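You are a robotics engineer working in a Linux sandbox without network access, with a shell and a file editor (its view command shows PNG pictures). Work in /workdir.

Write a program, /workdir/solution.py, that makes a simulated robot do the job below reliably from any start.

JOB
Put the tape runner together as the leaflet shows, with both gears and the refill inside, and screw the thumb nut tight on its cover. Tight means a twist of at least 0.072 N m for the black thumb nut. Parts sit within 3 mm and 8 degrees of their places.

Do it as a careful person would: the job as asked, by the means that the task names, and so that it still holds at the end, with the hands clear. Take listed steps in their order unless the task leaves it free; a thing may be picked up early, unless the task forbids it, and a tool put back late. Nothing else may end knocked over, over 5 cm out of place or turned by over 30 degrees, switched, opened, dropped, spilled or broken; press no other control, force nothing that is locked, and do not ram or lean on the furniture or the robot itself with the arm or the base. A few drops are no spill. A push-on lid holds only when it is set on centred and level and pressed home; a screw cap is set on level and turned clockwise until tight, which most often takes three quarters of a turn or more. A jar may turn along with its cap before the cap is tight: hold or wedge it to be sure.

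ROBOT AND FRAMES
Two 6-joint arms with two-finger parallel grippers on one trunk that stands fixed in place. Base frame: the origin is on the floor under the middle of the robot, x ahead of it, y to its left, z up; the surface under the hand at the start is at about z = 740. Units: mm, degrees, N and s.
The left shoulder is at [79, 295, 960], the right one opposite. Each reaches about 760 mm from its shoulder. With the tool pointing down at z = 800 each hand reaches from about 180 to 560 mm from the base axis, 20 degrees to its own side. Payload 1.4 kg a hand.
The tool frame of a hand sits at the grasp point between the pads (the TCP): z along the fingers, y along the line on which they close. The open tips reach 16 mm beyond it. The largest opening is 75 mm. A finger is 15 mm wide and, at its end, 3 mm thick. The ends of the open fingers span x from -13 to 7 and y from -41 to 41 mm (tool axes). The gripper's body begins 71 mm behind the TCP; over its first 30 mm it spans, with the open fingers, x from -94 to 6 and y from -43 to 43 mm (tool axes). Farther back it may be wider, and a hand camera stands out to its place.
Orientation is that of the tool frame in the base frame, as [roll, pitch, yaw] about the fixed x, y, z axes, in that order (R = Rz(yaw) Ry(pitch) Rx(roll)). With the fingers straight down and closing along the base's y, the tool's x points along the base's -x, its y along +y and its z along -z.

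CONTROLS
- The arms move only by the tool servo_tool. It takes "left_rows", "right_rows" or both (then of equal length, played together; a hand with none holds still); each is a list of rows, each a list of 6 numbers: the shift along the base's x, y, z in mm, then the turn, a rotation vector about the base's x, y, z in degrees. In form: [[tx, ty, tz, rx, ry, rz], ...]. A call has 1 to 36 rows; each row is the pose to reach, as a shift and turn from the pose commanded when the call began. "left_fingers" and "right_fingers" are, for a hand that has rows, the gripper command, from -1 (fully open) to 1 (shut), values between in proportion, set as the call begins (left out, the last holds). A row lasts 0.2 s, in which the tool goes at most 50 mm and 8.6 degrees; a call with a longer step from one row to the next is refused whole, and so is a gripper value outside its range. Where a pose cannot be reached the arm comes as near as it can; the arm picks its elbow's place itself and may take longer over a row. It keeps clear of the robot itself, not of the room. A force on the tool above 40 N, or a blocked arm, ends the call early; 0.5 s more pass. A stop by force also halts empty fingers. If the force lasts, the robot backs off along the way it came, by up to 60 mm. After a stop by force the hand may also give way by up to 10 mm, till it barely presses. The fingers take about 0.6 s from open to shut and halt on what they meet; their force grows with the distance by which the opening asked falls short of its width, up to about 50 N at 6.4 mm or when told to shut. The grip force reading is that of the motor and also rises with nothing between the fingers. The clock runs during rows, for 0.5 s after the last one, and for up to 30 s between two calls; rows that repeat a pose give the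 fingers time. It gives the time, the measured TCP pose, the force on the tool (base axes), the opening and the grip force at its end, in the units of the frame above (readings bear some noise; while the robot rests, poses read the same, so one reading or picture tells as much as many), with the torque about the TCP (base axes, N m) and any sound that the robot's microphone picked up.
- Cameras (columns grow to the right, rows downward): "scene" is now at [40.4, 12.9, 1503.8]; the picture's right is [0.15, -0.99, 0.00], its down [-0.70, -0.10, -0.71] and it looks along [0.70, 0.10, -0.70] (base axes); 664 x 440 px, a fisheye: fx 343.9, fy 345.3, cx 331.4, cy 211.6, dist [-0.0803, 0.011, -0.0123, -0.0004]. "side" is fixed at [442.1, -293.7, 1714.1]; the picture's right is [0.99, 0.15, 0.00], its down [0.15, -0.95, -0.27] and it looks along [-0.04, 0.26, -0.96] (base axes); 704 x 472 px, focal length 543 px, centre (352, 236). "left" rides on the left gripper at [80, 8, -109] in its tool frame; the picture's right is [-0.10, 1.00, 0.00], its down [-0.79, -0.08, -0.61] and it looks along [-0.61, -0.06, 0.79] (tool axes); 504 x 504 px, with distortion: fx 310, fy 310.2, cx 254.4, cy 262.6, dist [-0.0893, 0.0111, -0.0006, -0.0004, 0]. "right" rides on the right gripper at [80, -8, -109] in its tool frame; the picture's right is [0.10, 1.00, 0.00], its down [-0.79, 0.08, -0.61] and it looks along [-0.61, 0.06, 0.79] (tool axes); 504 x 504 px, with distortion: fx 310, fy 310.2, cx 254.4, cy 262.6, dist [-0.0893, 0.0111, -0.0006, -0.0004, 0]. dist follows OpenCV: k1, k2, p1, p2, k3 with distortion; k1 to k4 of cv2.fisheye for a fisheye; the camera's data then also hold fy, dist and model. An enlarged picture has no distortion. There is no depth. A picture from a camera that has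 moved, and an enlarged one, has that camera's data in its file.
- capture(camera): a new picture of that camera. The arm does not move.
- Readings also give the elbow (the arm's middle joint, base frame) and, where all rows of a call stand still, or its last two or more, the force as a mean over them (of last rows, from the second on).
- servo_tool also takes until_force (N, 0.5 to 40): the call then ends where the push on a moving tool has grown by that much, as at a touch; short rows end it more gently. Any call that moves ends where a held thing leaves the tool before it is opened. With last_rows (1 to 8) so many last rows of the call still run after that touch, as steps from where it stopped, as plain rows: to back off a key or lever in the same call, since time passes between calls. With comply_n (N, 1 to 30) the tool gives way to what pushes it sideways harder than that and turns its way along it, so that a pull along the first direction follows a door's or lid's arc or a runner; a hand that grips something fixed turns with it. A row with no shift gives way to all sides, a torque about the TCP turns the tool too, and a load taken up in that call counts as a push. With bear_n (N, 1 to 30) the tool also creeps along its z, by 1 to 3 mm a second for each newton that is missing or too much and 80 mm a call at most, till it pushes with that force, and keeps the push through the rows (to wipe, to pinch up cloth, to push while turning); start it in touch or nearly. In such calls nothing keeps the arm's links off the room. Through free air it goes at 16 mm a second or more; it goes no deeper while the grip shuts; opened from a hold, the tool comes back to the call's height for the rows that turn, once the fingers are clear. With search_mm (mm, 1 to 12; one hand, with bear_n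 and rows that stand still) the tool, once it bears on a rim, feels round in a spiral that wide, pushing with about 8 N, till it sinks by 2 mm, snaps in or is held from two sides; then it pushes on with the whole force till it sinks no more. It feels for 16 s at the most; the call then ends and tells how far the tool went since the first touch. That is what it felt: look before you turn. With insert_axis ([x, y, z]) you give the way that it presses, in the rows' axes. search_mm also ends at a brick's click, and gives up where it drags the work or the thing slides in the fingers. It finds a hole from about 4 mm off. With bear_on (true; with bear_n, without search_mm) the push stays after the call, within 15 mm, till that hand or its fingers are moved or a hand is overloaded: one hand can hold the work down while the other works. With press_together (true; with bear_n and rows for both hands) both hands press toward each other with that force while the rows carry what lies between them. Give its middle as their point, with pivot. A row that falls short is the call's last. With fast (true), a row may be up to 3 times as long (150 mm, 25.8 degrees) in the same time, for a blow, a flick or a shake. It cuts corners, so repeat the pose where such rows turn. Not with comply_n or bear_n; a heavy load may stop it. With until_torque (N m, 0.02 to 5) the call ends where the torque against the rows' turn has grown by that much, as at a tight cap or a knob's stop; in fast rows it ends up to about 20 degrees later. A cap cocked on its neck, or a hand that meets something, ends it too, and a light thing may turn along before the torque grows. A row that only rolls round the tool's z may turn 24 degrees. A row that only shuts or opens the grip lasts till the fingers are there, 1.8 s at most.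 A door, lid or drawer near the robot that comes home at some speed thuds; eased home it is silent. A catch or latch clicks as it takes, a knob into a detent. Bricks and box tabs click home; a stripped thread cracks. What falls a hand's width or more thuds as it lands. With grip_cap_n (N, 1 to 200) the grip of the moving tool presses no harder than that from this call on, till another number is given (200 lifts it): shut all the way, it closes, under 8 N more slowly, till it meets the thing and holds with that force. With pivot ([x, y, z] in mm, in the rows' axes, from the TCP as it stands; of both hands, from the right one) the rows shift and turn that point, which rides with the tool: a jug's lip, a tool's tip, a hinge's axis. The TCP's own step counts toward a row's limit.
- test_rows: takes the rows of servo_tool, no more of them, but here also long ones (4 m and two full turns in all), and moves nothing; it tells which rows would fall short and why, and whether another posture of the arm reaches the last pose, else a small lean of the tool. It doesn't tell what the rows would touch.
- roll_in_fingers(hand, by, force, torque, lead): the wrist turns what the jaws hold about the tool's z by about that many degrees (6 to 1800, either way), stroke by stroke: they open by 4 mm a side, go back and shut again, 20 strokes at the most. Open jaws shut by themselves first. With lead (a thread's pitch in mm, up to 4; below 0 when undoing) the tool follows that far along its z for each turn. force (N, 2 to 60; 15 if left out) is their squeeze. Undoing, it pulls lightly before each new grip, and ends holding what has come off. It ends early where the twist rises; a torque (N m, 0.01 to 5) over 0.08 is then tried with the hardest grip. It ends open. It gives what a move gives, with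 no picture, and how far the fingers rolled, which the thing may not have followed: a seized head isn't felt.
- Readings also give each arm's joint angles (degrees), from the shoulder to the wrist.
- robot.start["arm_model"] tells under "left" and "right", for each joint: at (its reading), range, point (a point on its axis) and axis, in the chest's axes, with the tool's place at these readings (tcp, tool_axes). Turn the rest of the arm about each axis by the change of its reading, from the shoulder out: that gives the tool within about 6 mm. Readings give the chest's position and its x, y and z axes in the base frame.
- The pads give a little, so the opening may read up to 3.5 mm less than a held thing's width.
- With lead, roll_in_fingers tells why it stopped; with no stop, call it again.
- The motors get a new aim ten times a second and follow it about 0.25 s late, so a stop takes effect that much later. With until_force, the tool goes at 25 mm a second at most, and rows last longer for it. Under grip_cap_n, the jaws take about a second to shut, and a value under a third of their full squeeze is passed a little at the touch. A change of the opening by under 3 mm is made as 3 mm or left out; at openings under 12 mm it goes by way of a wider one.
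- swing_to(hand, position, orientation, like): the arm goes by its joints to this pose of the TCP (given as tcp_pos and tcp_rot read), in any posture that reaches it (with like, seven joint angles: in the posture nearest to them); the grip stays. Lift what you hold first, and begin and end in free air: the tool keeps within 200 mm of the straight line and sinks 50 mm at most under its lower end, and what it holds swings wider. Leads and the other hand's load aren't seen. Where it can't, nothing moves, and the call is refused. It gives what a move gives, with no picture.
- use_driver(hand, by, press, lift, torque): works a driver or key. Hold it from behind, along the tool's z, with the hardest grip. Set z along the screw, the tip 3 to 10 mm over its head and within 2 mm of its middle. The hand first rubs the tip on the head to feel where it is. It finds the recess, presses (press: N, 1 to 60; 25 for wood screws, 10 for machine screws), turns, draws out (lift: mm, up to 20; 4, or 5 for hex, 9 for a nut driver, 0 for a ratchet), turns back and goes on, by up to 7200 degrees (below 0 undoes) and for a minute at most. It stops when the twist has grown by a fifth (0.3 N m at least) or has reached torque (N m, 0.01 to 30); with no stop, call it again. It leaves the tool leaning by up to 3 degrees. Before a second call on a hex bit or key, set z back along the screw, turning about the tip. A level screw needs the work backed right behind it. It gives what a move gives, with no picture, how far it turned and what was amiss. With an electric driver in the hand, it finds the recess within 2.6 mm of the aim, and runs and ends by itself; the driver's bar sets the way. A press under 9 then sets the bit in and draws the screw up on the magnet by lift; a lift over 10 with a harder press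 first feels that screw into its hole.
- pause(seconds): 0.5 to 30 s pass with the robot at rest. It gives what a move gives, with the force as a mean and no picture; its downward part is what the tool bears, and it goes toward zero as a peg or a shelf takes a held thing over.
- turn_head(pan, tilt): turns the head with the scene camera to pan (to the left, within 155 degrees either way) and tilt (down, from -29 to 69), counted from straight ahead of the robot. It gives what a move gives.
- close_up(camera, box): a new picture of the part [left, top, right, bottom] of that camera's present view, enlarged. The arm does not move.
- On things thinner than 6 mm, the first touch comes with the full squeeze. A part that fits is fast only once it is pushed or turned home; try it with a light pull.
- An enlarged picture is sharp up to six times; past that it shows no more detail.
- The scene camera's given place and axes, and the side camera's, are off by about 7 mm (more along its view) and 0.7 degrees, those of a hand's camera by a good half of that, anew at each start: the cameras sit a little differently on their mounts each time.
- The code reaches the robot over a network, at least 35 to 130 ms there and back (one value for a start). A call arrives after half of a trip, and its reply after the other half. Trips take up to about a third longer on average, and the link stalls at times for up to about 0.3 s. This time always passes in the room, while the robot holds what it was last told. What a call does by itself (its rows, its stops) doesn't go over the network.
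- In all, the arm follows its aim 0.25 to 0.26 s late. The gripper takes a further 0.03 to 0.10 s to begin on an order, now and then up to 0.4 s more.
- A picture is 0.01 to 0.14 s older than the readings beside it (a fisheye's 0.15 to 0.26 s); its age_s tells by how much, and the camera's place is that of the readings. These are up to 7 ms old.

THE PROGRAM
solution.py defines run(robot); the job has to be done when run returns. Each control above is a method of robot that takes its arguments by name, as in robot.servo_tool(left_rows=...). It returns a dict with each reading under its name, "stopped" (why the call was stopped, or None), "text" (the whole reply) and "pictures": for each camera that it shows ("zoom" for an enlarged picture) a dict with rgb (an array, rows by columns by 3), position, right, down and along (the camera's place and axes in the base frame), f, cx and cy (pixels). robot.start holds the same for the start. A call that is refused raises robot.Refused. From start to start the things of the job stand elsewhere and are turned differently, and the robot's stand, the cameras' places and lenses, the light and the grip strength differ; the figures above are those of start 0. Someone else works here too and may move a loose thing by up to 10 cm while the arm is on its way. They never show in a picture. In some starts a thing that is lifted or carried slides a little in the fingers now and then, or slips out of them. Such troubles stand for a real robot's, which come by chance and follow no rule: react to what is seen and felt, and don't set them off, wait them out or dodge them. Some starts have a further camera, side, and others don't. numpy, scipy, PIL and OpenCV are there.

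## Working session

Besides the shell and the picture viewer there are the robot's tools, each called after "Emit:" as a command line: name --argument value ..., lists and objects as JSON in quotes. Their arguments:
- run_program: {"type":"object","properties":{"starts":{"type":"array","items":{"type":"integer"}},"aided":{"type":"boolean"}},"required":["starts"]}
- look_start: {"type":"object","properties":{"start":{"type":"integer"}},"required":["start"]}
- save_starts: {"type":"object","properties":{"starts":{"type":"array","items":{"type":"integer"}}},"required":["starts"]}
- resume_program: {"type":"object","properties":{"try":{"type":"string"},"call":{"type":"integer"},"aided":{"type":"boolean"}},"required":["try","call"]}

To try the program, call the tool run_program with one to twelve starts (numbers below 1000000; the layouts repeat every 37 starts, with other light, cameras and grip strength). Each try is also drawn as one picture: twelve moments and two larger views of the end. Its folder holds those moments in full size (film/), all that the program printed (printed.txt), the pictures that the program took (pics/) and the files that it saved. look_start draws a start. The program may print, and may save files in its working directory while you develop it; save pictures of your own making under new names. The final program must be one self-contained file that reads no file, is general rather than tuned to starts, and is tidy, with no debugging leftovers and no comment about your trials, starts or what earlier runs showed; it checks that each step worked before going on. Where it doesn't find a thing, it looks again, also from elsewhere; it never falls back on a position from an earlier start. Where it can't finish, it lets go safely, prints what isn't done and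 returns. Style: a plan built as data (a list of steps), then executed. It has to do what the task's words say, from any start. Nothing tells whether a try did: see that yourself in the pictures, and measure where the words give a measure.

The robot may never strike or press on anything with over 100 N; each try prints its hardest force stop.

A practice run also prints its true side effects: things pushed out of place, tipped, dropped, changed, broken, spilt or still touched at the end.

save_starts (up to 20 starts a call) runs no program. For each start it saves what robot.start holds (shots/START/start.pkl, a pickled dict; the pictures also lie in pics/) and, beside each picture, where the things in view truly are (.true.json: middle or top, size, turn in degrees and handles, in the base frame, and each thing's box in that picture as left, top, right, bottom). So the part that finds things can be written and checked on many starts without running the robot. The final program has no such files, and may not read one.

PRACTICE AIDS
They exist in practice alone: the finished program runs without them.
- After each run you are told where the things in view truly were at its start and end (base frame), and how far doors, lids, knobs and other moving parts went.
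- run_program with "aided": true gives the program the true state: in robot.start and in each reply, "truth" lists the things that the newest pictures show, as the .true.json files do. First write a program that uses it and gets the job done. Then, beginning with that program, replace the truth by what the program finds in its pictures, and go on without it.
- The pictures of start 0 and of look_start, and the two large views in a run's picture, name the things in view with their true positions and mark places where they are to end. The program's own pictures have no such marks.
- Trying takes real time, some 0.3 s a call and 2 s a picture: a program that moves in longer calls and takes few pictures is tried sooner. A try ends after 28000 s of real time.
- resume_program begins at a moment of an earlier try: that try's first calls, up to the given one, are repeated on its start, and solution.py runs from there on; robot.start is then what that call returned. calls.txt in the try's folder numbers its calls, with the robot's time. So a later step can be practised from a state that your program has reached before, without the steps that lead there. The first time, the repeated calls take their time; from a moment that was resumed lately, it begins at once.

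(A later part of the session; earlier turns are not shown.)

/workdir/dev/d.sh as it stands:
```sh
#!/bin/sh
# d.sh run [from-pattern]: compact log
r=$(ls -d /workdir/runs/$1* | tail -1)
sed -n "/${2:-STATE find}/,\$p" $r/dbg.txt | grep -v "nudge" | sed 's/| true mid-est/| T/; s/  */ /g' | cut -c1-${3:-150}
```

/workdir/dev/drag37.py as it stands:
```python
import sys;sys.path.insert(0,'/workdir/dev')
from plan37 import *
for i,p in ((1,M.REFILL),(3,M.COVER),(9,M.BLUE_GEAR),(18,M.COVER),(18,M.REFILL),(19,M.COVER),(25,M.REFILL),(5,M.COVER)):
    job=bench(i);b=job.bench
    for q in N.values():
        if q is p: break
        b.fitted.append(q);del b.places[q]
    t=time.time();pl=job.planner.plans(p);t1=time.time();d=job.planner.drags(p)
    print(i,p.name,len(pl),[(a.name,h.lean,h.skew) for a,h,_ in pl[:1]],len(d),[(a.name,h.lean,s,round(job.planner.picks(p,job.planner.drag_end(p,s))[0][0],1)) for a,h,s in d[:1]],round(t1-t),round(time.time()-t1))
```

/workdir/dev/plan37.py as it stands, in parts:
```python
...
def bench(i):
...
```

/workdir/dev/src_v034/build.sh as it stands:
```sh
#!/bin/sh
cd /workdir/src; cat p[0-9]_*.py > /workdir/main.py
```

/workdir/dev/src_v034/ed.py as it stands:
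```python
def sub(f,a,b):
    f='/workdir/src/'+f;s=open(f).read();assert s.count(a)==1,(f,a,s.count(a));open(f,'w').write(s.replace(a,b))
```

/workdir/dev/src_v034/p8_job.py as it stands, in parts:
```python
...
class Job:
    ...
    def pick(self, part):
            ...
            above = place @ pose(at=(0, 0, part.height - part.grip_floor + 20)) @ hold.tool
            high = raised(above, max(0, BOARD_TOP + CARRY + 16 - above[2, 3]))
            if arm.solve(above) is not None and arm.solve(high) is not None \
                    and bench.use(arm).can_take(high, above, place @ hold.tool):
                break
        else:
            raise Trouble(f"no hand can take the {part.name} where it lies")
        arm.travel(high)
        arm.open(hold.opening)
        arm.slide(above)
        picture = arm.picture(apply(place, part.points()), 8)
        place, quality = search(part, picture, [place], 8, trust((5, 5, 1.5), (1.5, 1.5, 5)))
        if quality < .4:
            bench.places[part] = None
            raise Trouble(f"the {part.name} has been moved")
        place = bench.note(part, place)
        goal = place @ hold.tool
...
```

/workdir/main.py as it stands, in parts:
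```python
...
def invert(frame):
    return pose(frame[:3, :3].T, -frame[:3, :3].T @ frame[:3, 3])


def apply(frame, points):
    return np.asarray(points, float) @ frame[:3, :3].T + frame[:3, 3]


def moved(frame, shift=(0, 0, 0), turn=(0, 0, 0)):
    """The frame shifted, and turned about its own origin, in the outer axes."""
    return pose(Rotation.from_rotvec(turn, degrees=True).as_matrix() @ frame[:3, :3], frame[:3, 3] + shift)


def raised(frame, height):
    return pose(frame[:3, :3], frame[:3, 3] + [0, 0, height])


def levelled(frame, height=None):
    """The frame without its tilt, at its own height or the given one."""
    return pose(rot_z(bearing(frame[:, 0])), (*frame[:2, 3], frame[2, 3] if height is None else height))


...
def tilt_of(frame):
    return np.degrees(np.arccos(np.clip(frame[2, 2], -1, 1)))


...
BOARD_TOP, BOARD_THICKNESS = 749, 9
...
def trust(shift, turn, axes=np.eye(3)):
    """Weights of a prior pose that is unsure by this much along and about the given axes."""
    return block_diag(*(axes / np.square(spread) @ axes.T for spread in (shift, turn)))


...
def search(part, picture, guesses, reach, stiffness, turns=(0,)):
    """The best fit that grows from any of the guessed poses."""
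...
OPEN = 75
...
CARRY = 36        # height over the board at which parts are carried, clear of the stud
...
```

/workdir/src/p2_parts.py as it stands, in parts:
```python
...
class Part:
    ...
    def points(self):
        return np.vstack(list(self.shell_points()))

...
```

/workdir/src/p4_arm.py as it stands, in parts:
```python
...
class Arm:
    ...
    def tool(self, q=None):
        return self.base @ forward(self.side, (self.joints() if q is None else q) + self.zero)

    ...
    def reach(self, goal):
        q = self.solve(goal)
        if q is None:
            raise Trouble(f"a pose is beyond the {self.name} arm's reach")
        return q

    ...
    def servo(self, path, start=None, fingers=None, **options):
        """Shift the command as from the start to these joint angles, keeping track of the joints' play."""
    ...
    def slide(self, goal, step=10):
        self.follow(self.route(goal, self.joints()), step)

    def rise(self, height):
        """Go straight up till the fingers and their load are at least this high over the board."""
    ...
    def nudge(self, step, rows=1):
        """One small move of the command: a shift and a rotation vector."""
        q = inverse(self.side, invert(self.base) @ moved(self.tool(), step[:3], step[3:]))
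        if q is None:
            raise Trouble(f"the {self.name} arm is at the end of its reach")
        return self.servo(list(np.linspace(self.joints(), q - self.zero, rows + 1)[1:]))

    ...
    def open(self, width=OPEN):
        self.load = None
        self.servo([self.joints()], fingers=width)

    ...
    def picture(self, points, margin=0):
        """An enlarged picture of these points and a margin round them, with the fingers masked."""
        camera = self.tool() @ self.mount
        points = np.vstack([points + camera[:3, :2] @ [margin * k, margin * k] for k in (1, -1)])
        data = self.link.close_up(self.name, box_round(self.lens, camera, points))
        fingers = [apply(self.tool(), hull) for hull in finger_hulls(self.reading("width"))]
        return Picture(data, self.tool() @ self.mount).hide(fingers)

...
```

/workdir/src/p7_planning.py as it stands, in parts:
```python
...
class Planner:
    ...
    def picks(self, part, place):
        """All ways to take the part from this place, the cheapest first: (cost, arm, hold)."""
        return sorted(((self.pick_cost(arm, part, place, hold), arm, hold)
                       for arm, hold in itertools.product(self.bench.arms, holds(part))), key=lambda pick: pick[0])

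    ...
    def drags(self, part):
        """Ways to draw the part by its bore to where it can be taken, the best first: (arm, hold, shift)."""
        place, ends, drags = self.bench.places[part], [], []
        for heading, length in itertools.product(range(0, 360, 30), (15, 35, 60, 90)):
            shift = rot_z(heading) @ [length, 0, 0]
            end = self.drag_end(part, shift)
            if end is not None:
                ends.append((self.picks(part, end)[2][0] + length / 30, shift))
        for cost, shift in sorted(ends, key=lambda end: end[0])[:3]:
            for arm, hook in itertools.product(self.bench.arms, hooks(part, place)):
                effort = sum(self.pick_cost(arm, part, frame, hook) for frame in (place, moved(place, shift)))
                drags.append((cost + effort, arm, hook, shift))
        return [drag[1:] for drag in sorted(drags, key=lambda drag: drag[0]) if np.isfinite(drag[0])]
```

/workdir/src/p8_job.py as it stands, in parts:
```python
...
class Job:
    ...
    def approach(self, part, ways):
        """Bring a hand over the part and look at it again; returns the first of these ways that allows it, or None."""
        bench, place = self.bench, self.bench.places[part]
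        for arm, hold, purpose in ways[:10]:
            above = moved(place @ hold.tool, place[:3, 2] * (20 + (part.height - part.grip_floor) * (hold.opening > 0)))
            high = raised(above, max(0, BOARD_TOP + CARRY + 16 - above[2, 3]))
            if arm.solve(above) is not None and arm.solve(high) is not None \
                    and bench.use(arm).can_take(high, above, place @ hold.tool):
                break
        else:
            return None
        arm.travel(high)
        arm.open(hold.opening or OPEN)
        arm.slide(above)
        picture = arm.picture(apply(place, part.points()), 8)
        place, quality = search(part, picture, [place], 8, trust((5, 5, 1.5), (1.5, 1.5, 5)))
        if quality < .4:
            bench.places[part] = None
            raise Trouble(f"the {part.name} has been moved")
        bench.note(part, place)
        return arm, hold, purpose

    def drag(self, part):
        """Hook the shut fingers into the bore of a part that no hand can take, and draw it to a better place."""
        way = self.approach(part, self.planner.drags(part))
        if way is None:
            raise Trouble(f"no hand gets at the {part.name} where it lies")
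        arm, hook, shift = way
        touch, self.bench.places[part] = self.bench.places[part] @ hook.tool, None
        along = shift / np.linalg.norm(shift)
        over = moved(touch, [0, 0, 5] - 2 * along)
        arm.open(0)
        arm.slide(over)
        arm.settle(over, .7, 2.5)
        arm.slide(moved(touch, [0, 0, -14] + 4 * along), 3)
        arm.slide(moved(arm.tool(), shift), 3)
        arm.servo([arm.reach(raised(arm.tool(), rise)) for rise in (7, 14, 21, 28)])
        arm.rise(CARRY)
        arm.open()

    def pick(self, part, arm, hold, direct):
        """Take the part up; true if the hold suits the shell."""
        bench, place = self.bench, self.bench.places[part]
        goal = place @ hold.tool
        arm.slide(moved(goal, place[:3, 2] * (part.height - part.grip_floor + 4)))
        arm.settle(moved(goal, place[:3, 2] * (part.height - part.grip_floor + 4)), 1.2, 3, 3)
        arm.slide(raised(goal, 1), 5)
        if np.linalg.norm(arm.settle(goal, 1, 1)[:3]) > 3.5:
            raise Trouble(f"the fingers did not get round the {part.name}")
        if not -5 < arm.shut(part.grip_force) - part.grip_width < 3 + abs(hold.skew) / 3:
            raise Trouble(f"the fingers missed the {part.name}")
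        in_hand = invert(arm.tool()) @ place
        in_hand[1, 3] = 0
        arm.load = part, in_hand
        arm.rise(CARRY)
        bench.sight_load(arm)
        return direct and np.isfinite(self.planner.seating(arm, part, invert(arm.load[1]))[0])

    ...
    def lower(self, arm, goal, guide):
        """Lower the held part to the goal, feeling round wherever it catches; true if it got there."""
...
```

Emit:
resume_program --try "041_start19" --call 68 --aided true

```text
start 19: the program ran to its end; ended at 190 s after 73 calls; force stops 0; side effects: none; picture: runs/043_start19/film.png
truly, at the start (base frame, mm): large red gear middle [447.0, 2.0, 756.0], turned 179.0 degrees; small blue gear middle [427.0, -277.0, 752.0], turned 27.0 degrees; tape refill middle [575.0, 196.0, 754.0], turned 53.0 degrees; teal runner cover middle [624.0, -95.0, 756.0], turned -88.0 degrees; black thumb nut middle [425.0, 64.0, 754.0], turned 129.0 degrees; runner parts board middle [495.0, -20.0, 747.0], turned -90.0 degrees; grey runner shell middle [530.0, -24.0, 762.0], turned -90.0 degrees
truly, at the end (base frame, mm): large red gear middle [447.0, 2.0, 756.0], turned 179.0 degrees; small blue gear middle [427.0, -278.0, 752.0], turned 27.0 degrees; tape refill middle [575.0, 196.0, 754.0], turned 53.0 degrees; teal runner cover middle [563.0, -150.0, 758.0], turned -73.0 degrees; black thumb nut middle [425.0, 64.0, 754.0], turned 129.0 degrees; runner parts board middle [495.0, -20.0, 747.0], turned -90.0 degrees; grey runner shell middle [530.0, -24.0, 762.0], turned -90.0 degrees; tape runner leaflet middle [812.0, -9.0, 873.0], turned -79.0 degrees; foam sticker f middle [640.0, -523.0, 754.0], turned -90.0 degrees; foam sticker p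 middle [718.0, -523.0, 754.0], turned -90.0 degrees; red foam heart middle [637.0, -589.0, 754.0], turned -90.0 degrees
```

```bash
cd /workdir; for r in 042 043; do sh dev/d.sh $r RESUME 150 | grep "cover q\|drags\|slide\|settle\|TROUB\|EASY" | grep -v identify; done
```

```text
[65] inspect cover q=0.97 [635.2 -28.3 745.9] yaw -98.3 tilt 12.4 | T [ 3.9 8.8 -0.4] yaw -97.0 tilt 12
[65] drags 106 [('left', 42, array([-77.9, -45. , 0. ]))]
[75] approach cover q=0.91 [641.3 -26.3 745.2] yaw -99.0 tilt 11.5 | T [0.3 5.8 0.4] yaw -100.0 tilt 11
[77] slide [638. -24. 784.7] aim [638.7 -22.3 783. ] [-0.8 0.2 0.2]
[78] settle [ 0.3 0.3 1. 0. 0. -0. ]
[79] slide [641.7 -24.2 775.9] aim [633.5 -25.3 764. ] [1.1 0.5 2. ]
[81] slide [562.3 -58.9 764.5] aim [563.7 -69.2 775.9] [ 3. -0.9 -0.7]
[102] inspect cover q=0.41 [657.3 -24. 748.4] yaw -119.8 tilt 9.3 | T [-32.8 -0.6 11.6] yaw -93.0 tilt 90
[105] inspect cover q=0.37 [624.2 -11.5 747.3] yaw -98.7 tilt 19.5 | T [-10.9 -9.9 13.5] yaw -93.0 tilt 90
[108] inspect cover q=0.38 [632.1 -30. 742.5] yaw -99.3 tilt 8.9 | T [-16.9 9. 19.6] yaw -93.0 tilt 90
[108] TROUBLE the cover is not where it was seen
[127] inspect cover q=0.41 [657.2 -23.7 748.2] yaw -119.8 tilt 9.5 | T [-32.8 -0.9 11.7] yaw -93.0 tilt 90
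[130] inspect cover q=0.37 [624.1 -12. 747. ] yaw -98.7 tilt 19.2 | T [-10.8 -9.4 13.6] yaw -93.0 tilt 90
[133] inspect cover q=0.38 [632.5 -30.3 742.5] yaw -99.7 tilt 8.6 | T [-17.1 9.2 19.6] yaw -93.0 tilt 90
[133] TROUBLE the cover is not where it was seen
[71] inspect cover q=0.97 [599.9 -71.5 749.4] yaw -88.5 tilt 20.9 | T [20.3 4.6 -0. ] yaw -88.0 tilt 21
[71] drags 222 [('right', 26, array([-52., -30., 0.]))]
[76] approach cover q=0.97 [603.8 -68.2 749.5] yaw -89.1 tilt 19.1 | T [19.9 2.3 -0.6] yaw -89.0 tilt 19
[78] slide [606.7 -73.9 783.1] aim [608.8 -72.7 788. ] [ 2.6 0.3 -1. ]
[84] settle [-0.1 -1.2 -0.1 -0.1 -0.1 -0. ]
[85] slide [608.6 -71.8 777.7] aim [603.6 -75.7 769. ] [2.8 0.9 2.4]
[87] slide [ 546.8 -103.8 765.5] aim [ 556.6 -101.8 777.7] [2.6 1.6 0.2]
[106] inspect cover q=0.94 [609.7 -78. 746.9] yaw -93.5 tilt 15.0 | T [20.7 5.9 -0.4] yaw -93.0 tilt 15
[106] drags 193 [('right', 26, array([-77.9, -45. , 0. ]))]
[111] approach cover q=1.00 [611.7 -77.9 747.4] yaw -93.1 tilt 15.2 | T [18.5 5.9 -0.8] yaw -93.0 tilt 15
[113] slide [614. -73.7 793. ] aim [613.2 -75.2 786.3] [-1.9 -0.8 1. ]
[119] settle [-1.5 1.3 -0.4 -0.1 0.1 0.3]
[120] slide [612.8 -77.3 778.2] aim [608. -78.2 767.3] [2.2 0.4 2.2]
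[122] slide [ 540.5 -120.5 781.5] aim [ 534.9 -122.3 778.2] [1.8 1.8 1.3]
[141] inspect cover q=0.99 [ 533.4 -128.4 748.9] yaw -73.1 tilt 0.5 | T [21.5 5. 0.1] yaw -73.0 tilt 0
[141] EASY cover
```

```bash
cd /workdir/src; python3 - <<'E'
from ed import sub
s=open('p8_job.py').read()
a=s.index('        arm, hook, shift = way');b=s.index('    def pick(self')
s=s[:a]+'''        arm, hook, shift = way
        place, strokes = self.bench.places[part], int(np.linalg.norm(shift) / 13) + 1
        corner = apply(invert(hook.tool), [0, 0, part.height])
        self.lower(arm, raised(place @ hook.tool, -3), 3)
        arm.nudge(np.r_[0, 0, -7, 0, 0, 0])
        for _ in range(strokes):
            arm.slide(moved(arm.tool(), shift / strokes), 3)
            drawn = moved(place, apply(arm.tool(), corner) - apply(place, [0, 0, part.height]))
            guesses = [drawn, levelled(drawn, BOARD_TOP), place]
            place, quality = search(part, arm.picture(apply(drawn, part.points()), 14), guesses, 6,
                                    trust(5, (8, 8, 10)), range(-16, 17, 4))
            if quality < .4 or tilt_of(place) > 35 or np.hypot(*apply(invert(place) @ arm.tool(), corner)[:2]) > 9:
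                break
        self.bench.places[part] = place if quality > .4 else None
        arm.servo([arm.reach(raised(arm.tool(), rise)) for rise in (7, 14, 21, 28)])
        arm.rise(CARRY)
        arm.open()

'''+s[b:]
open('p8_job.py','w').write(s)
sub('p8_job.py','arm.open(hold.opening or OPEN)','arm.open(hold.opening)')
sub('p7_planning.py','''                ends.append((self.picks(part, end)[2][0] + length / 30, shift))''','''                nose_first = max(0, shift @ place[:3, 0] / length)
                ends.append((min(self.picks(part, end)[2][0], 12) + length / 30 + 30 * nose_first ** 2, shift))''')
E
sh build.sh; cd ..; python3 dev/drag37.py
```

```text
1 refill 0 [] 427 [('left', 18, array([ 7.5, 13. ,  0. ]), np.float64(4.0))] 1 1
3 cover 0 [] 123 [('right', 34, array([-60.,   0.,   0.]), np.float64(2.0))] 0 1
9 blue gear 12 [('right', -28, 0)] 12 [('left', 18, array([30.3, 17.5,  0. ]), np.float64(0.0))] 0 3
18 cover 0 [] 137 [('right', 34, array([-77.9, -45. ,   0. ]), np.float64(0.8))] 0 1
18 refill 2 [('left', 40, 40)] 207 [('left', 26, array([ -7.5, -13. ,   0. ]), inf)] 0 1
19 cover 0 [] 186 [('right', 26, array([-35.,   0.,   0.]), np.float64(2.4))] 0 1
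25 refill 0 [] 228 [('left', 26, array([-90.,   0.,   0.]), np.float64(0.0))] 0 1
5 cover 1 [('left', 48, 25)] 357 [('left', 18, array([-35.,   0.,   0.]), np.float64(1.3))] 1 1
```

Emit:
resume_program --try "041_start40" --call 62 --aided true

```text
start 40: the program ran to its end; ended at 238 s after 109 calls; force stops 0; side effects: none; picture: runs/044_start40/film.png
truly, at the start (base frame, mm): large red gear middle [411.0, 149.0, 756.0], turned -66.0 degrees; small blue gear middle [369.0, -105.0, 756.0], turned 102.0 degrees; tape refill middle [544.0, 303.0, 752.0], turned 99.0 degrees; teal runner cover middle [637.0, -47.0, 755.0], turned -97.0 degrees; black thumb nut middle [427.0, 4.0, 754.0], turned 170.0 degrees; runner parts board middle [495.0, 30.0, 747.0], turned -90.0 degrees; grey runner shell middle [530.0, 26.0, 762.0], turned -90.0 degrees
truly, at the end (base frame, mm): large red gear middle [411.0, 149.0, 756.0], turned -66.0 degrees; small blue gear middle [369.0, -105.0, 756.0], turned 102.0 degrees; tape refill middle [544.0, 303.0, 752.0], turned 99.0 degrees; teal runner cover middle [630.0, -44.0, 755.0], turned -107.0 degrees; grey runner shell middle [530.0, 26.0, 762.0], turned -90.0 degrees; runner parts board middle [495.0, 30.0, 747.0], turned -90.0 degrees; tape runner leaflet middle [794.0, 152.0, 873.0], turned -87.0 degrees; foam sticker f middle [640.0, -473.0, 754.0], turned -90.0 degrees; red foam heart middle [637.0, -539.0, 754.0], turned -90.0 degrees; foam sticker o middle [640.0, -605.0, 754.0], turned -90.0 degrees
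```

```bash
cd /workdir; for r in 044; do sh dev/d.sh $r RESUME 150 | grep "cover q\|drags\|slide\|lower -\|TROUB\|EASY" | grep -v identify; done
```

```text
[65] inspect cover q=0.96 [635.6 -28.9 745.9] yaw -98.4 tilt 12.4 | T [ 3.6 9.4 -0.4] yaw -97.0 tilt 12
[65] drags 111 [('left', 42, array([-30.3, 17.5, 0. ]))]
[75] approach cover q=0.90 [642.4 -26.6 745.4] yaw -100.0 tilt 11.2 | T [0.7 6.1 0.3] yaw -101.0 tilt 11
[89] lower -> True
[91] slide [636.3 -23.6 775.9] aim [631. -20.1 775.6] [ 3.1 -2.1 0.9]
[92] drag cover q=0.85 [641.6 -26.9 744.6] yaw -101.0 tilt 10.7 | T [2.1 5.3 1. ] yaw -102.0 tilt 11
[93] slide [627.7 -19.3 777.9] aim [626.2 -17.8 775.9] [ 3.4 -2. 1. ]
[94] drag cover q=0.92 [641.3 -26.7 744.7] yaw -101.1 tilt 11.2 | T [2.3 6.1 0.9] yaw -102.0 tilt 11
[105] inspect cover q=0.97 [641. -29.9 745.5] yaw -102.1 tilt 11.1 | T [ 3.2 9.1 -0.3] yaw -101.0 tilt 11
[105] drags 93 [('left', 42, array([-60., 0., 0.]))]
[113] approach cover q=0.82 [647.5 -27.4 745.2] yaw -104.1 tilt 10.5 | T [ 0.6 4.5 -0.9] yaw -105.0 tilt 10
[123] lower -> True
[125] slide [643.1 -27.3 775.1] aim [636.1 -29.1 774.8] [ 3.9 -1.6 0.5]
[126] drag cover q=0.85 [644.7 -29.2 744.1] yaw -109.4 tilt 10.4 | T [1.9 4.6 0.2] yaw -109.0 tilt 10
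[127] slide [634.3 -26.6 776.3] aim [631.1 -27.3 775.1] [ 3.5 -2.1 -0.4]
[128] drag cover q=0.91 [643.5 -29. 744.7] yaw -107.6 tilt 10.6 | T [2.3 4.8 0.8] yaw -109.0 tilt 10
[129] slide [622. -26. 778.5] aim [622.3 -26.6 776.3] [ 2.6 -0.1 -0.3]
[130] drag cover q=0.94 [639. -28.6 744.6] yaw -108.7 tilt 11.1 | T [2.3 6.3 1. ] yaw -109.0 tilt 11
[141] inspect cover q=0.96 [639. -32. 745.5] yaw -109.8 tilt 10.9 | T [ 2.8 9.4 -0.3] yaw -109.0 tilt 11
[141] drags 105 [('left', 42, array([-52., 30., 0.]))]
[149] approach cover q=0.89 [641.7 -28.9 745.1] yaw -109.2 tilt 11.0 | T [0.9 5.5 0.4] yaw -110.0 tilt 11
[161] lower -> True
[163] slide [635.9 -26. 775.5] aim [631.8 -23.5 776.2] [ 4.1 -1.5 0.7]
[164] drag cover q=0.89 [643. -28.3 744.5] yaw -112.2 tilt 10.7 | T [2.9 4.3 0.6] yaw -111.0 tilt 10
[165] slide [629. -21.7 777.1] aim [625.5 -20. 775.5] [ 4. -1.2 -0.1]
[166] drag cover q=0.95 [637.6 -23.7 745.4] yaw -111.2 tilt 11.8 | T [ 2.6 4. -0.2] yaw -110.0 tilt 11
[167] slide [619.2 -16. 779.2] aim [618.6 -15.7 777.1] [ 2.8 -1.9 0.6]
[168] drag cover q=0.96 [634.9 -21.3 744.9] yaw -106.4 tilt 11.9 | T [1.2 4.4 1. ] yaw -107.0 tilt 12
```

```bash
cd /workdir; ls; wc -l src/*.py; cat solution.py; cat src/p1_geometry.py src/p2_parts.py
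```

```text
__pycache__
dev
kin0.py
main.py
mont.py
pics
runs
sheet.py
shots
solution.py
solution.py.bak
src
start0
summ.py
v
    2 src/ed.py
   83 src/p1_geometry.py
  167 src/p2_parts.py
  223 src/p3_vision.py
  283 src/p4_arm.py
   66 src/p5_calibration.py
  245 src/p6_bench.py
  153 src/p7_planning.py
  369 src/p8_job.py
   37 src/p9_run.py
 1628 total
import sys; sys.path.insert(0,'/workdir/dev')
from dbg import *
def run(robot): hard_resume(robot,which(robot,['041']),[M.COVER])
"""Put the tape runner together: red gear, blue gear, refill, cover, thumb nut.

The head camera finds the parts.  Each arm calibrates itself against the shell, so that
poses are kept in one level frame that is tied to the shell.  Hand cameras measure the
parts, lying or held, by fitting edge models.  Units are mm, degrees and N.
"""
import itertools
from dataclasses import dataclass, field, replace

import cv2
import numpy as np
from scipy.linalg import block_diag
from scipy.optimize import least_squares
from scipy.spatial.transform import Rotation


class Trouble(Exception):
    """An action did not work out, and the step has to be tried again."""


# ----------------------------------------------------------------------------- geometry

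def cos_sin(angle):
    return np.cos(np.radians(angle)), np.sin(np.radians(angle))


def rot_x(angle):
    c, s = cos_sin(angle)
    return np.array([[1, 0, 0], [0, c, -s], [0, s, c]])


def rot_y(angle):
    c, s = cos_sin(angle)
    return np.array([[c, 0, s], [0, 1, 0], [-s, 0, c]])


def rot_z(angle):
    c, s = cos_sin(angle)
    return np.array([[c, -s, 0], [s, c, 0], [0, 0, 1]])


def pose(rotation=np.eye(3), at=(0, 0, 0)):
    matrix = np.eye(4)
    matrix[:3, :3], matrix[:3, 3] = rotation, at
    return matrix


def invert(frame):
    return pose(frame[:3, :3].T, -frame[:3, :3].T @ frame[:3, 3])


def apply(frame, points):
    return np.asarray(points, float) @ frame[:3, :3].T + frame[:3, 3]


def moved(frame, shift=(0, 0, 0), turn=(0, 0, 0)):
    """The frame shifted, and turned about its own origin, in the outer axes."""
    return pose(Rotation.from_rotvec(turn, degrees=True).as_matrix() @ frame[:3, :3], frame[:3, 3] + shift)


def raised(frame, height):
    return pose(frame[:3, :3], frame[:3, 3] + [0, 0, height])


def levelled(frame, height=None):
    """The frame without its tilt, at its own height or the given one."""
    return pose(rot_z(bearing(frame[:, 0])), (*frame[:2, 3], frame[2, 3] if height is None else height))


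def difference(goal, frame):
    """Shift and rotation vector that take the frame to the goal."""
    turn = Rotation.from_matrix(goal[:3, :3] @ frame[:3, :3].T).as_rotvec(degrees=True)
    return np.r_[goal[:3, 3] - frame[:3, 3], turn]


def tilt_of(frame):
    return np.degrees(np.arccos(np.clip(frame[2, 2], -1, 1)))


def bearing(vector):
    return np.degrees(np.arctan2(vector[1], vector[0]))


# -------------------------------------------------------------------------------- parts

# An edge is known by the colour mix that is higher on its inner side; "any" has no sign.
MIXES = {"red": (1, -1, 0), "blue": (-1, 0, 1), "teal": (-1, .6, .4), "yellow": (0, 1, -1),
         "grey": (1, -.6, -.4), "white": (0, 0, 1), "black": (-.2, -.8, 0), "light": (.33, .34, .33),
         "dim": (-.33, -.34, -.33), "any": (.33, .34, .33)}
MIX_INDEX = {None: -1, **{name: index for index, name in enumerate(MIXES)}}
MIX_WEIGHTS = np.array(list(MIXES.values()), np.float32)
IS_HUE = np.abs(MIX_WEIGHTS.sum(1)) < .1


def arc(x, radius, count, start=0, end=360):
    """Points and outward normals of an arc about (x, 0)."""
    normals = np.column_stack(cos_sin(start + (end - start) * (np.arange(count) + .5) / count))
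    return np.c_[normals * radius + [x, 0], normals]


def teardrop(back, length, nose, count, reach=None):
    """Outline round two circles; with reach, it is open and its sides end at that share."""
    angle = np.degrees(np.arccos((back - nose) / length))
    pieces = [arc(0, back, 3 * count, angle, 360 - angle)]
    if reach is None:
        pieces.append(arc(length, nose, 2 * count, -angle, angle))
    share = (reach or 1) * (np.arange(2 * count)[:, None] + .5) / (2 * count)
    for normal in (np.array(cos_sin(angle)), np.array(cos_sin(-angle))):
        points = (1 - share) * back * normal + share * (nose * normal + [length, 0])
        pieces.append(np.c_[points, np.tile(normal, (2 * count, 1))])
    return np.vstack(pieces)


def bar(start, end, half_width, count):
    return np.array([[x, side * half_width, 0, side] for side in (1, -1) for x in np.linspace(start, end, count)])


def rim(outline, z, near, far, teeth=0):
    """Edge samples: point, normal, tangent, mix on the near and the far side, half a tooth pitch."""
    return np.array([[x, y, z, nx, ny, 0, -ny, nx, 0, MIX_INDEX[near], MIX_INDEX[far], teeth]
                     for x, y, nx, ny in outline])


@dataclass(eq=False)
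class Part:
    """The origin lies in the underside, on the main bore; x points to the nose."""
    name: str
    colour: str
    rims: list                # edges that are fixed to the part
    solids: list              # (x, radius, length, end radius, bottom, top)
    flanks: list = field(default_factory=list)  # (x, radius, bottom, top, mix) of upright cylinders
    round: bool = True
    gloss: float = 0          # sides that face the eye less than this mirror the board
    grip_width: float = 0
    grip_floor: float = 0     # the finger tips stay above this height on the part
    grip_force: float = 20
    grip_skews: tuple = (0,)  # turns of the fingers from square across an oblong part
    seat: tuple = (0, 0, 0)   # its place on the shell
    guide: float = 0          # height over the seat at which it first meets a stud or hub
    spans: tuple = (0,)       # room that the hand wants there for turning it

    @property
    def radius(self):
        return self.solids[0][1]

    @property
    def height(self):
        return max(solid[5] for solid in self.solids)

    def shell_points(self):
        """For each solid, points round its bottom and top."""
        for x, radius, length, end, bottom, top in self.solids:
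            ring = np.vstack([arc(x, radius, 20), arc(x + length, end, 12)])[:, :2]
            yield np.vstack([np.c_[ring, np.full(len(ring), z)] for z in (bottom, top)])

    def points(self):
        return np.vstack(list(self.shell_points()))

    def middle(self):
        points = self.points()
        return (points.min(0) + points.max(0)) / 2

    def span(self):
        return np.ptp(self.points()[:, 0])

    def distance(self, points):
        """Signed distance of points, given in the part's frame, from its solids."""
        gaps = []
        for x, radius, length, end, bottom, top in self.solids:
            along, across = points[..., 0] - x, np.abs(points[..., 1])
            taper = (radius - end) / length if length else 0
            foot = np.clip(along - across * taper / np.sqrt(1 - taper ** 2), 0, length)
            sideways = np.hypot(along - foot, across) - (radius - taper * foot)
            gaps.append(np.maximum(sideways, np.maximum(bottom - points[..., 2], points[..., 2] - top)))
        return np.min(gaps, 0)

    def edges(self, eye):
        """The edge samples that are in sight from the eye, and the mix of each."""
        rows = list(self.rims)
        for x, radius, bottom, top, mix in self.flanks:
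            sight = eye[:2] - [x, 0]
            spread = np.degrees(np.arccos(min(1, radius / np.hypot(*sight))))
            for c, s in (cos_sin(bearing(sight) + spread), cos_sin(bearing(sight) - spread)):
                rows.append([[x + radius * c, radius * s, z, c, s, 0, 0, 0, 1, MIX_INDEX[mix], MIX_INDEX[mix], 0]
                             for z in np.linspace(bottom, top, 6)])
        rows = np.vstack(rows)
        rays = eye - rows[:, :3]
        rays /= np.linalg.norm(rays, axis=1, keepdims=True)
        facing = (rays * rows[:, 3:6]).sum(1)
        mixes = np.where(facing > self.gloss, rows[:, 9], rows[:, 10]).astype(int)
        probes = rays[:, None] * np.geomspace(1, 40, 28)[:, None]
        seen = (mixes >= 0) & (self.distance(rows[:, None, :3] + probes).min(1) > -.15)
        backed = (self.distance(rows[:, None, :3] - probes).min(1) < -.1) & ((facing < 0) | (facing > self.gloss))
        mixes[backed & (mixes == MIX_INDEX[self.colour])] = MIX_INDEX["any"]
        return rows[seen], mixes[seen]


def gear(name, colour, radius, hub, bore, **details):
    rims = [rim(arc(0, radius - .05, 80), -.2, colour, None, 1), rim(arc(0, radius, 80), 2.85, None, colour, 1),
            rim(arc(0, bore, 40), 14, "dim", "dim"), rim(arc(0, hub, 30), 12.8, "any", "any"),
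            rim(arc(0, hub - 1.2, 24), 14, "any", "any"), rim(arc(0, hub, 24), 2.9, "any", None)]
    solids = [(0, radius, 0, radius, 0, 2.9), (0, hub, 0, hub, 2, 12.8), (0, hub - 1.2, 0, hub - 1.2, 2, 14)]
    return Part(name, colour, rims, solids, [(0, hub, 4, 12, "any")], grip_width=2 * hub, grip_floor=7, **details)


SHELL = Part(
    "shell", "black",
    [rim(teardrop(26.9, 69.9, 12.9, 14), -.3, "black", None), rim(teardrop(26.9, 69.9, 12.9, 14), 2.15, None, "black"),
     rim(teardrop(24.37, 69.9, 10.5, 12, .85), 6.87, "any", "black"),
     rim(teardrop(23.02, 69.9, 9.14, 12, .85), 6.87, "any", "any"),
     rim(arc(31, 2.2, 20), 14.85, "light", "light"), rim(arc(0, 3, 24), 19.2, "light", None)],
    [(0, 26.9, 69.9, 12.9, 0, 2.15), (0, 24.37, 62, 12, 2, 6.87), (0, 3, 0, 3, 2, 19.2), (0, 2.5, 0, 2.5, 19, 27),
     (31, 2.2, 0, 2.2, 2, 14.85)],
    [(0, 2.55, 21.7, 24.6, "light"), (0, 3, 8.7, 17.2, "any"), (31, 2.2, 7.7, 12.7, "any")], round=False)
RED_GEAR = gear("red gear", "red", 19.66, 7.03, 3.52, seat=(0, 0, 2.2), guide=25)
BLUE_GEAR = gear("blue gear", "blue", 12.64, 6.03, 2.73, seat=(31, 0, 2.2), guide=13)
REFILL = Part(
    "refill", "yellow",
    [rim(arc(0, 18.46, 70), 10, "any", "yellow"), rim(arc(0, 18.46, 40, 85, 300), 1.5, "yellow", None),
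     rim(arc(0, 9.8, 44), 10, "white", "white"), rim(arc(0, 7.58, 36), 10, "dim", "dim"),
     rim(arc(31.1, 10.9, 44), 10, "any", "yellow"), rim(arc(31.1, 8.79, 40), 10, "white", "white"),
     rim(arc(31.1, 6.58, 32), 10, "dim", "dim"), rim(arc(86.33, 3.63, 24), 9.84, "black", "black"),
     rim(bar(46, 79, 2.12, 14), 10, "any", "white")],
    [(0, 18.46, 0, 18.46, 0, 10), (31.1, 10.9, 0, 10.9, 0, 10), (44, 3.6, 42.3, 3.6, 0, 9.8)],
    round=False, grip_width=36.9, grip_floor=4.3, grip_skews=(0, 10, -10, 25, 40), seat=(0, 0, 5.2), guide=11)
COVER = Part(
    "cover", "teal",
    [rim(teardrop(26.85, 69.9, 12.73, 18), 17.6, "any", "teal"), rim(arc(69.9, 12.73, 30, -78, 78), 15.6, "teal", None),
     rim(teardrop(26.9, 69.9, 12.93, 18, .78), 0, "teal", None), rim(arc(0, 3.58, 30), 17.6, "any", "any")],
    [(0, 26.85, 69.9, 12.73, 15.6, 17.6), (0, 26.85, 44, 17.9, 0, 17.6)],
    round=False, gloss=.35, grip_width=53.7, grip_floor=7, grip_skews=(0, 8, -8, 25, -25),
    seat=(0, 0, 2.2), guide=9.5)
NUT = Part(
    "thumb nut", "black",
    [rim(arc(0, 11, 70), 9.1, None, "black", .7), rim(arc(0, 11, 70), .7, "black", None, .7),
     rim(arc(0, 2.85, 24), 8.9, "dim", "dim"), rim(arc(0, 3.37, 24), 9.55, "any", "any"),
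     rim(arc(0, 6.8, 30), 9.95, "any", "any"), rim(arc(0, 6.15, 30), 9.55, "any", "any")],
    [(0, 11, 0, 11, .7, 8.9), (0, 7, 0, 7, 0, 8.9)], [(0, 11, 1, 8.5, "black")],
    grip_width=22, grip_floor=2.5, grip_force=24, seat=(0, 0, 23.5), guide=3.5, spans=(180, 150, 120, 90, 60))
NUT_ON_COVER = replace(NUT, rims=[NUT.rims[0], rim(arc(0, 11, 70), .7, "grey", None, .7), NUT.rims[2]],
                       flanks=[(0, 11, 1, 8.5, "grey")])
COVER_TOP = COVER.seat[2] + COVER.height
NOSE = Part("cover's nose", "teal", [], [], grip_floor=.5, seat=(52, 0, COVER_TOP))
ON_THREAD, ON_STUD = 5.8, 9  # up to these heights over the cover, the nut is on the thread, or still on the stud

BOARD_TOP, BOARD_THICKNESS = 749, 9
BOARD_MIDDLE, BOARD_HALF = np.array([24, -35]), np.array([250, 130])  # from the shell in its cradle
LEAFLET_FOOT = 150                                                     # along the shell's y
```

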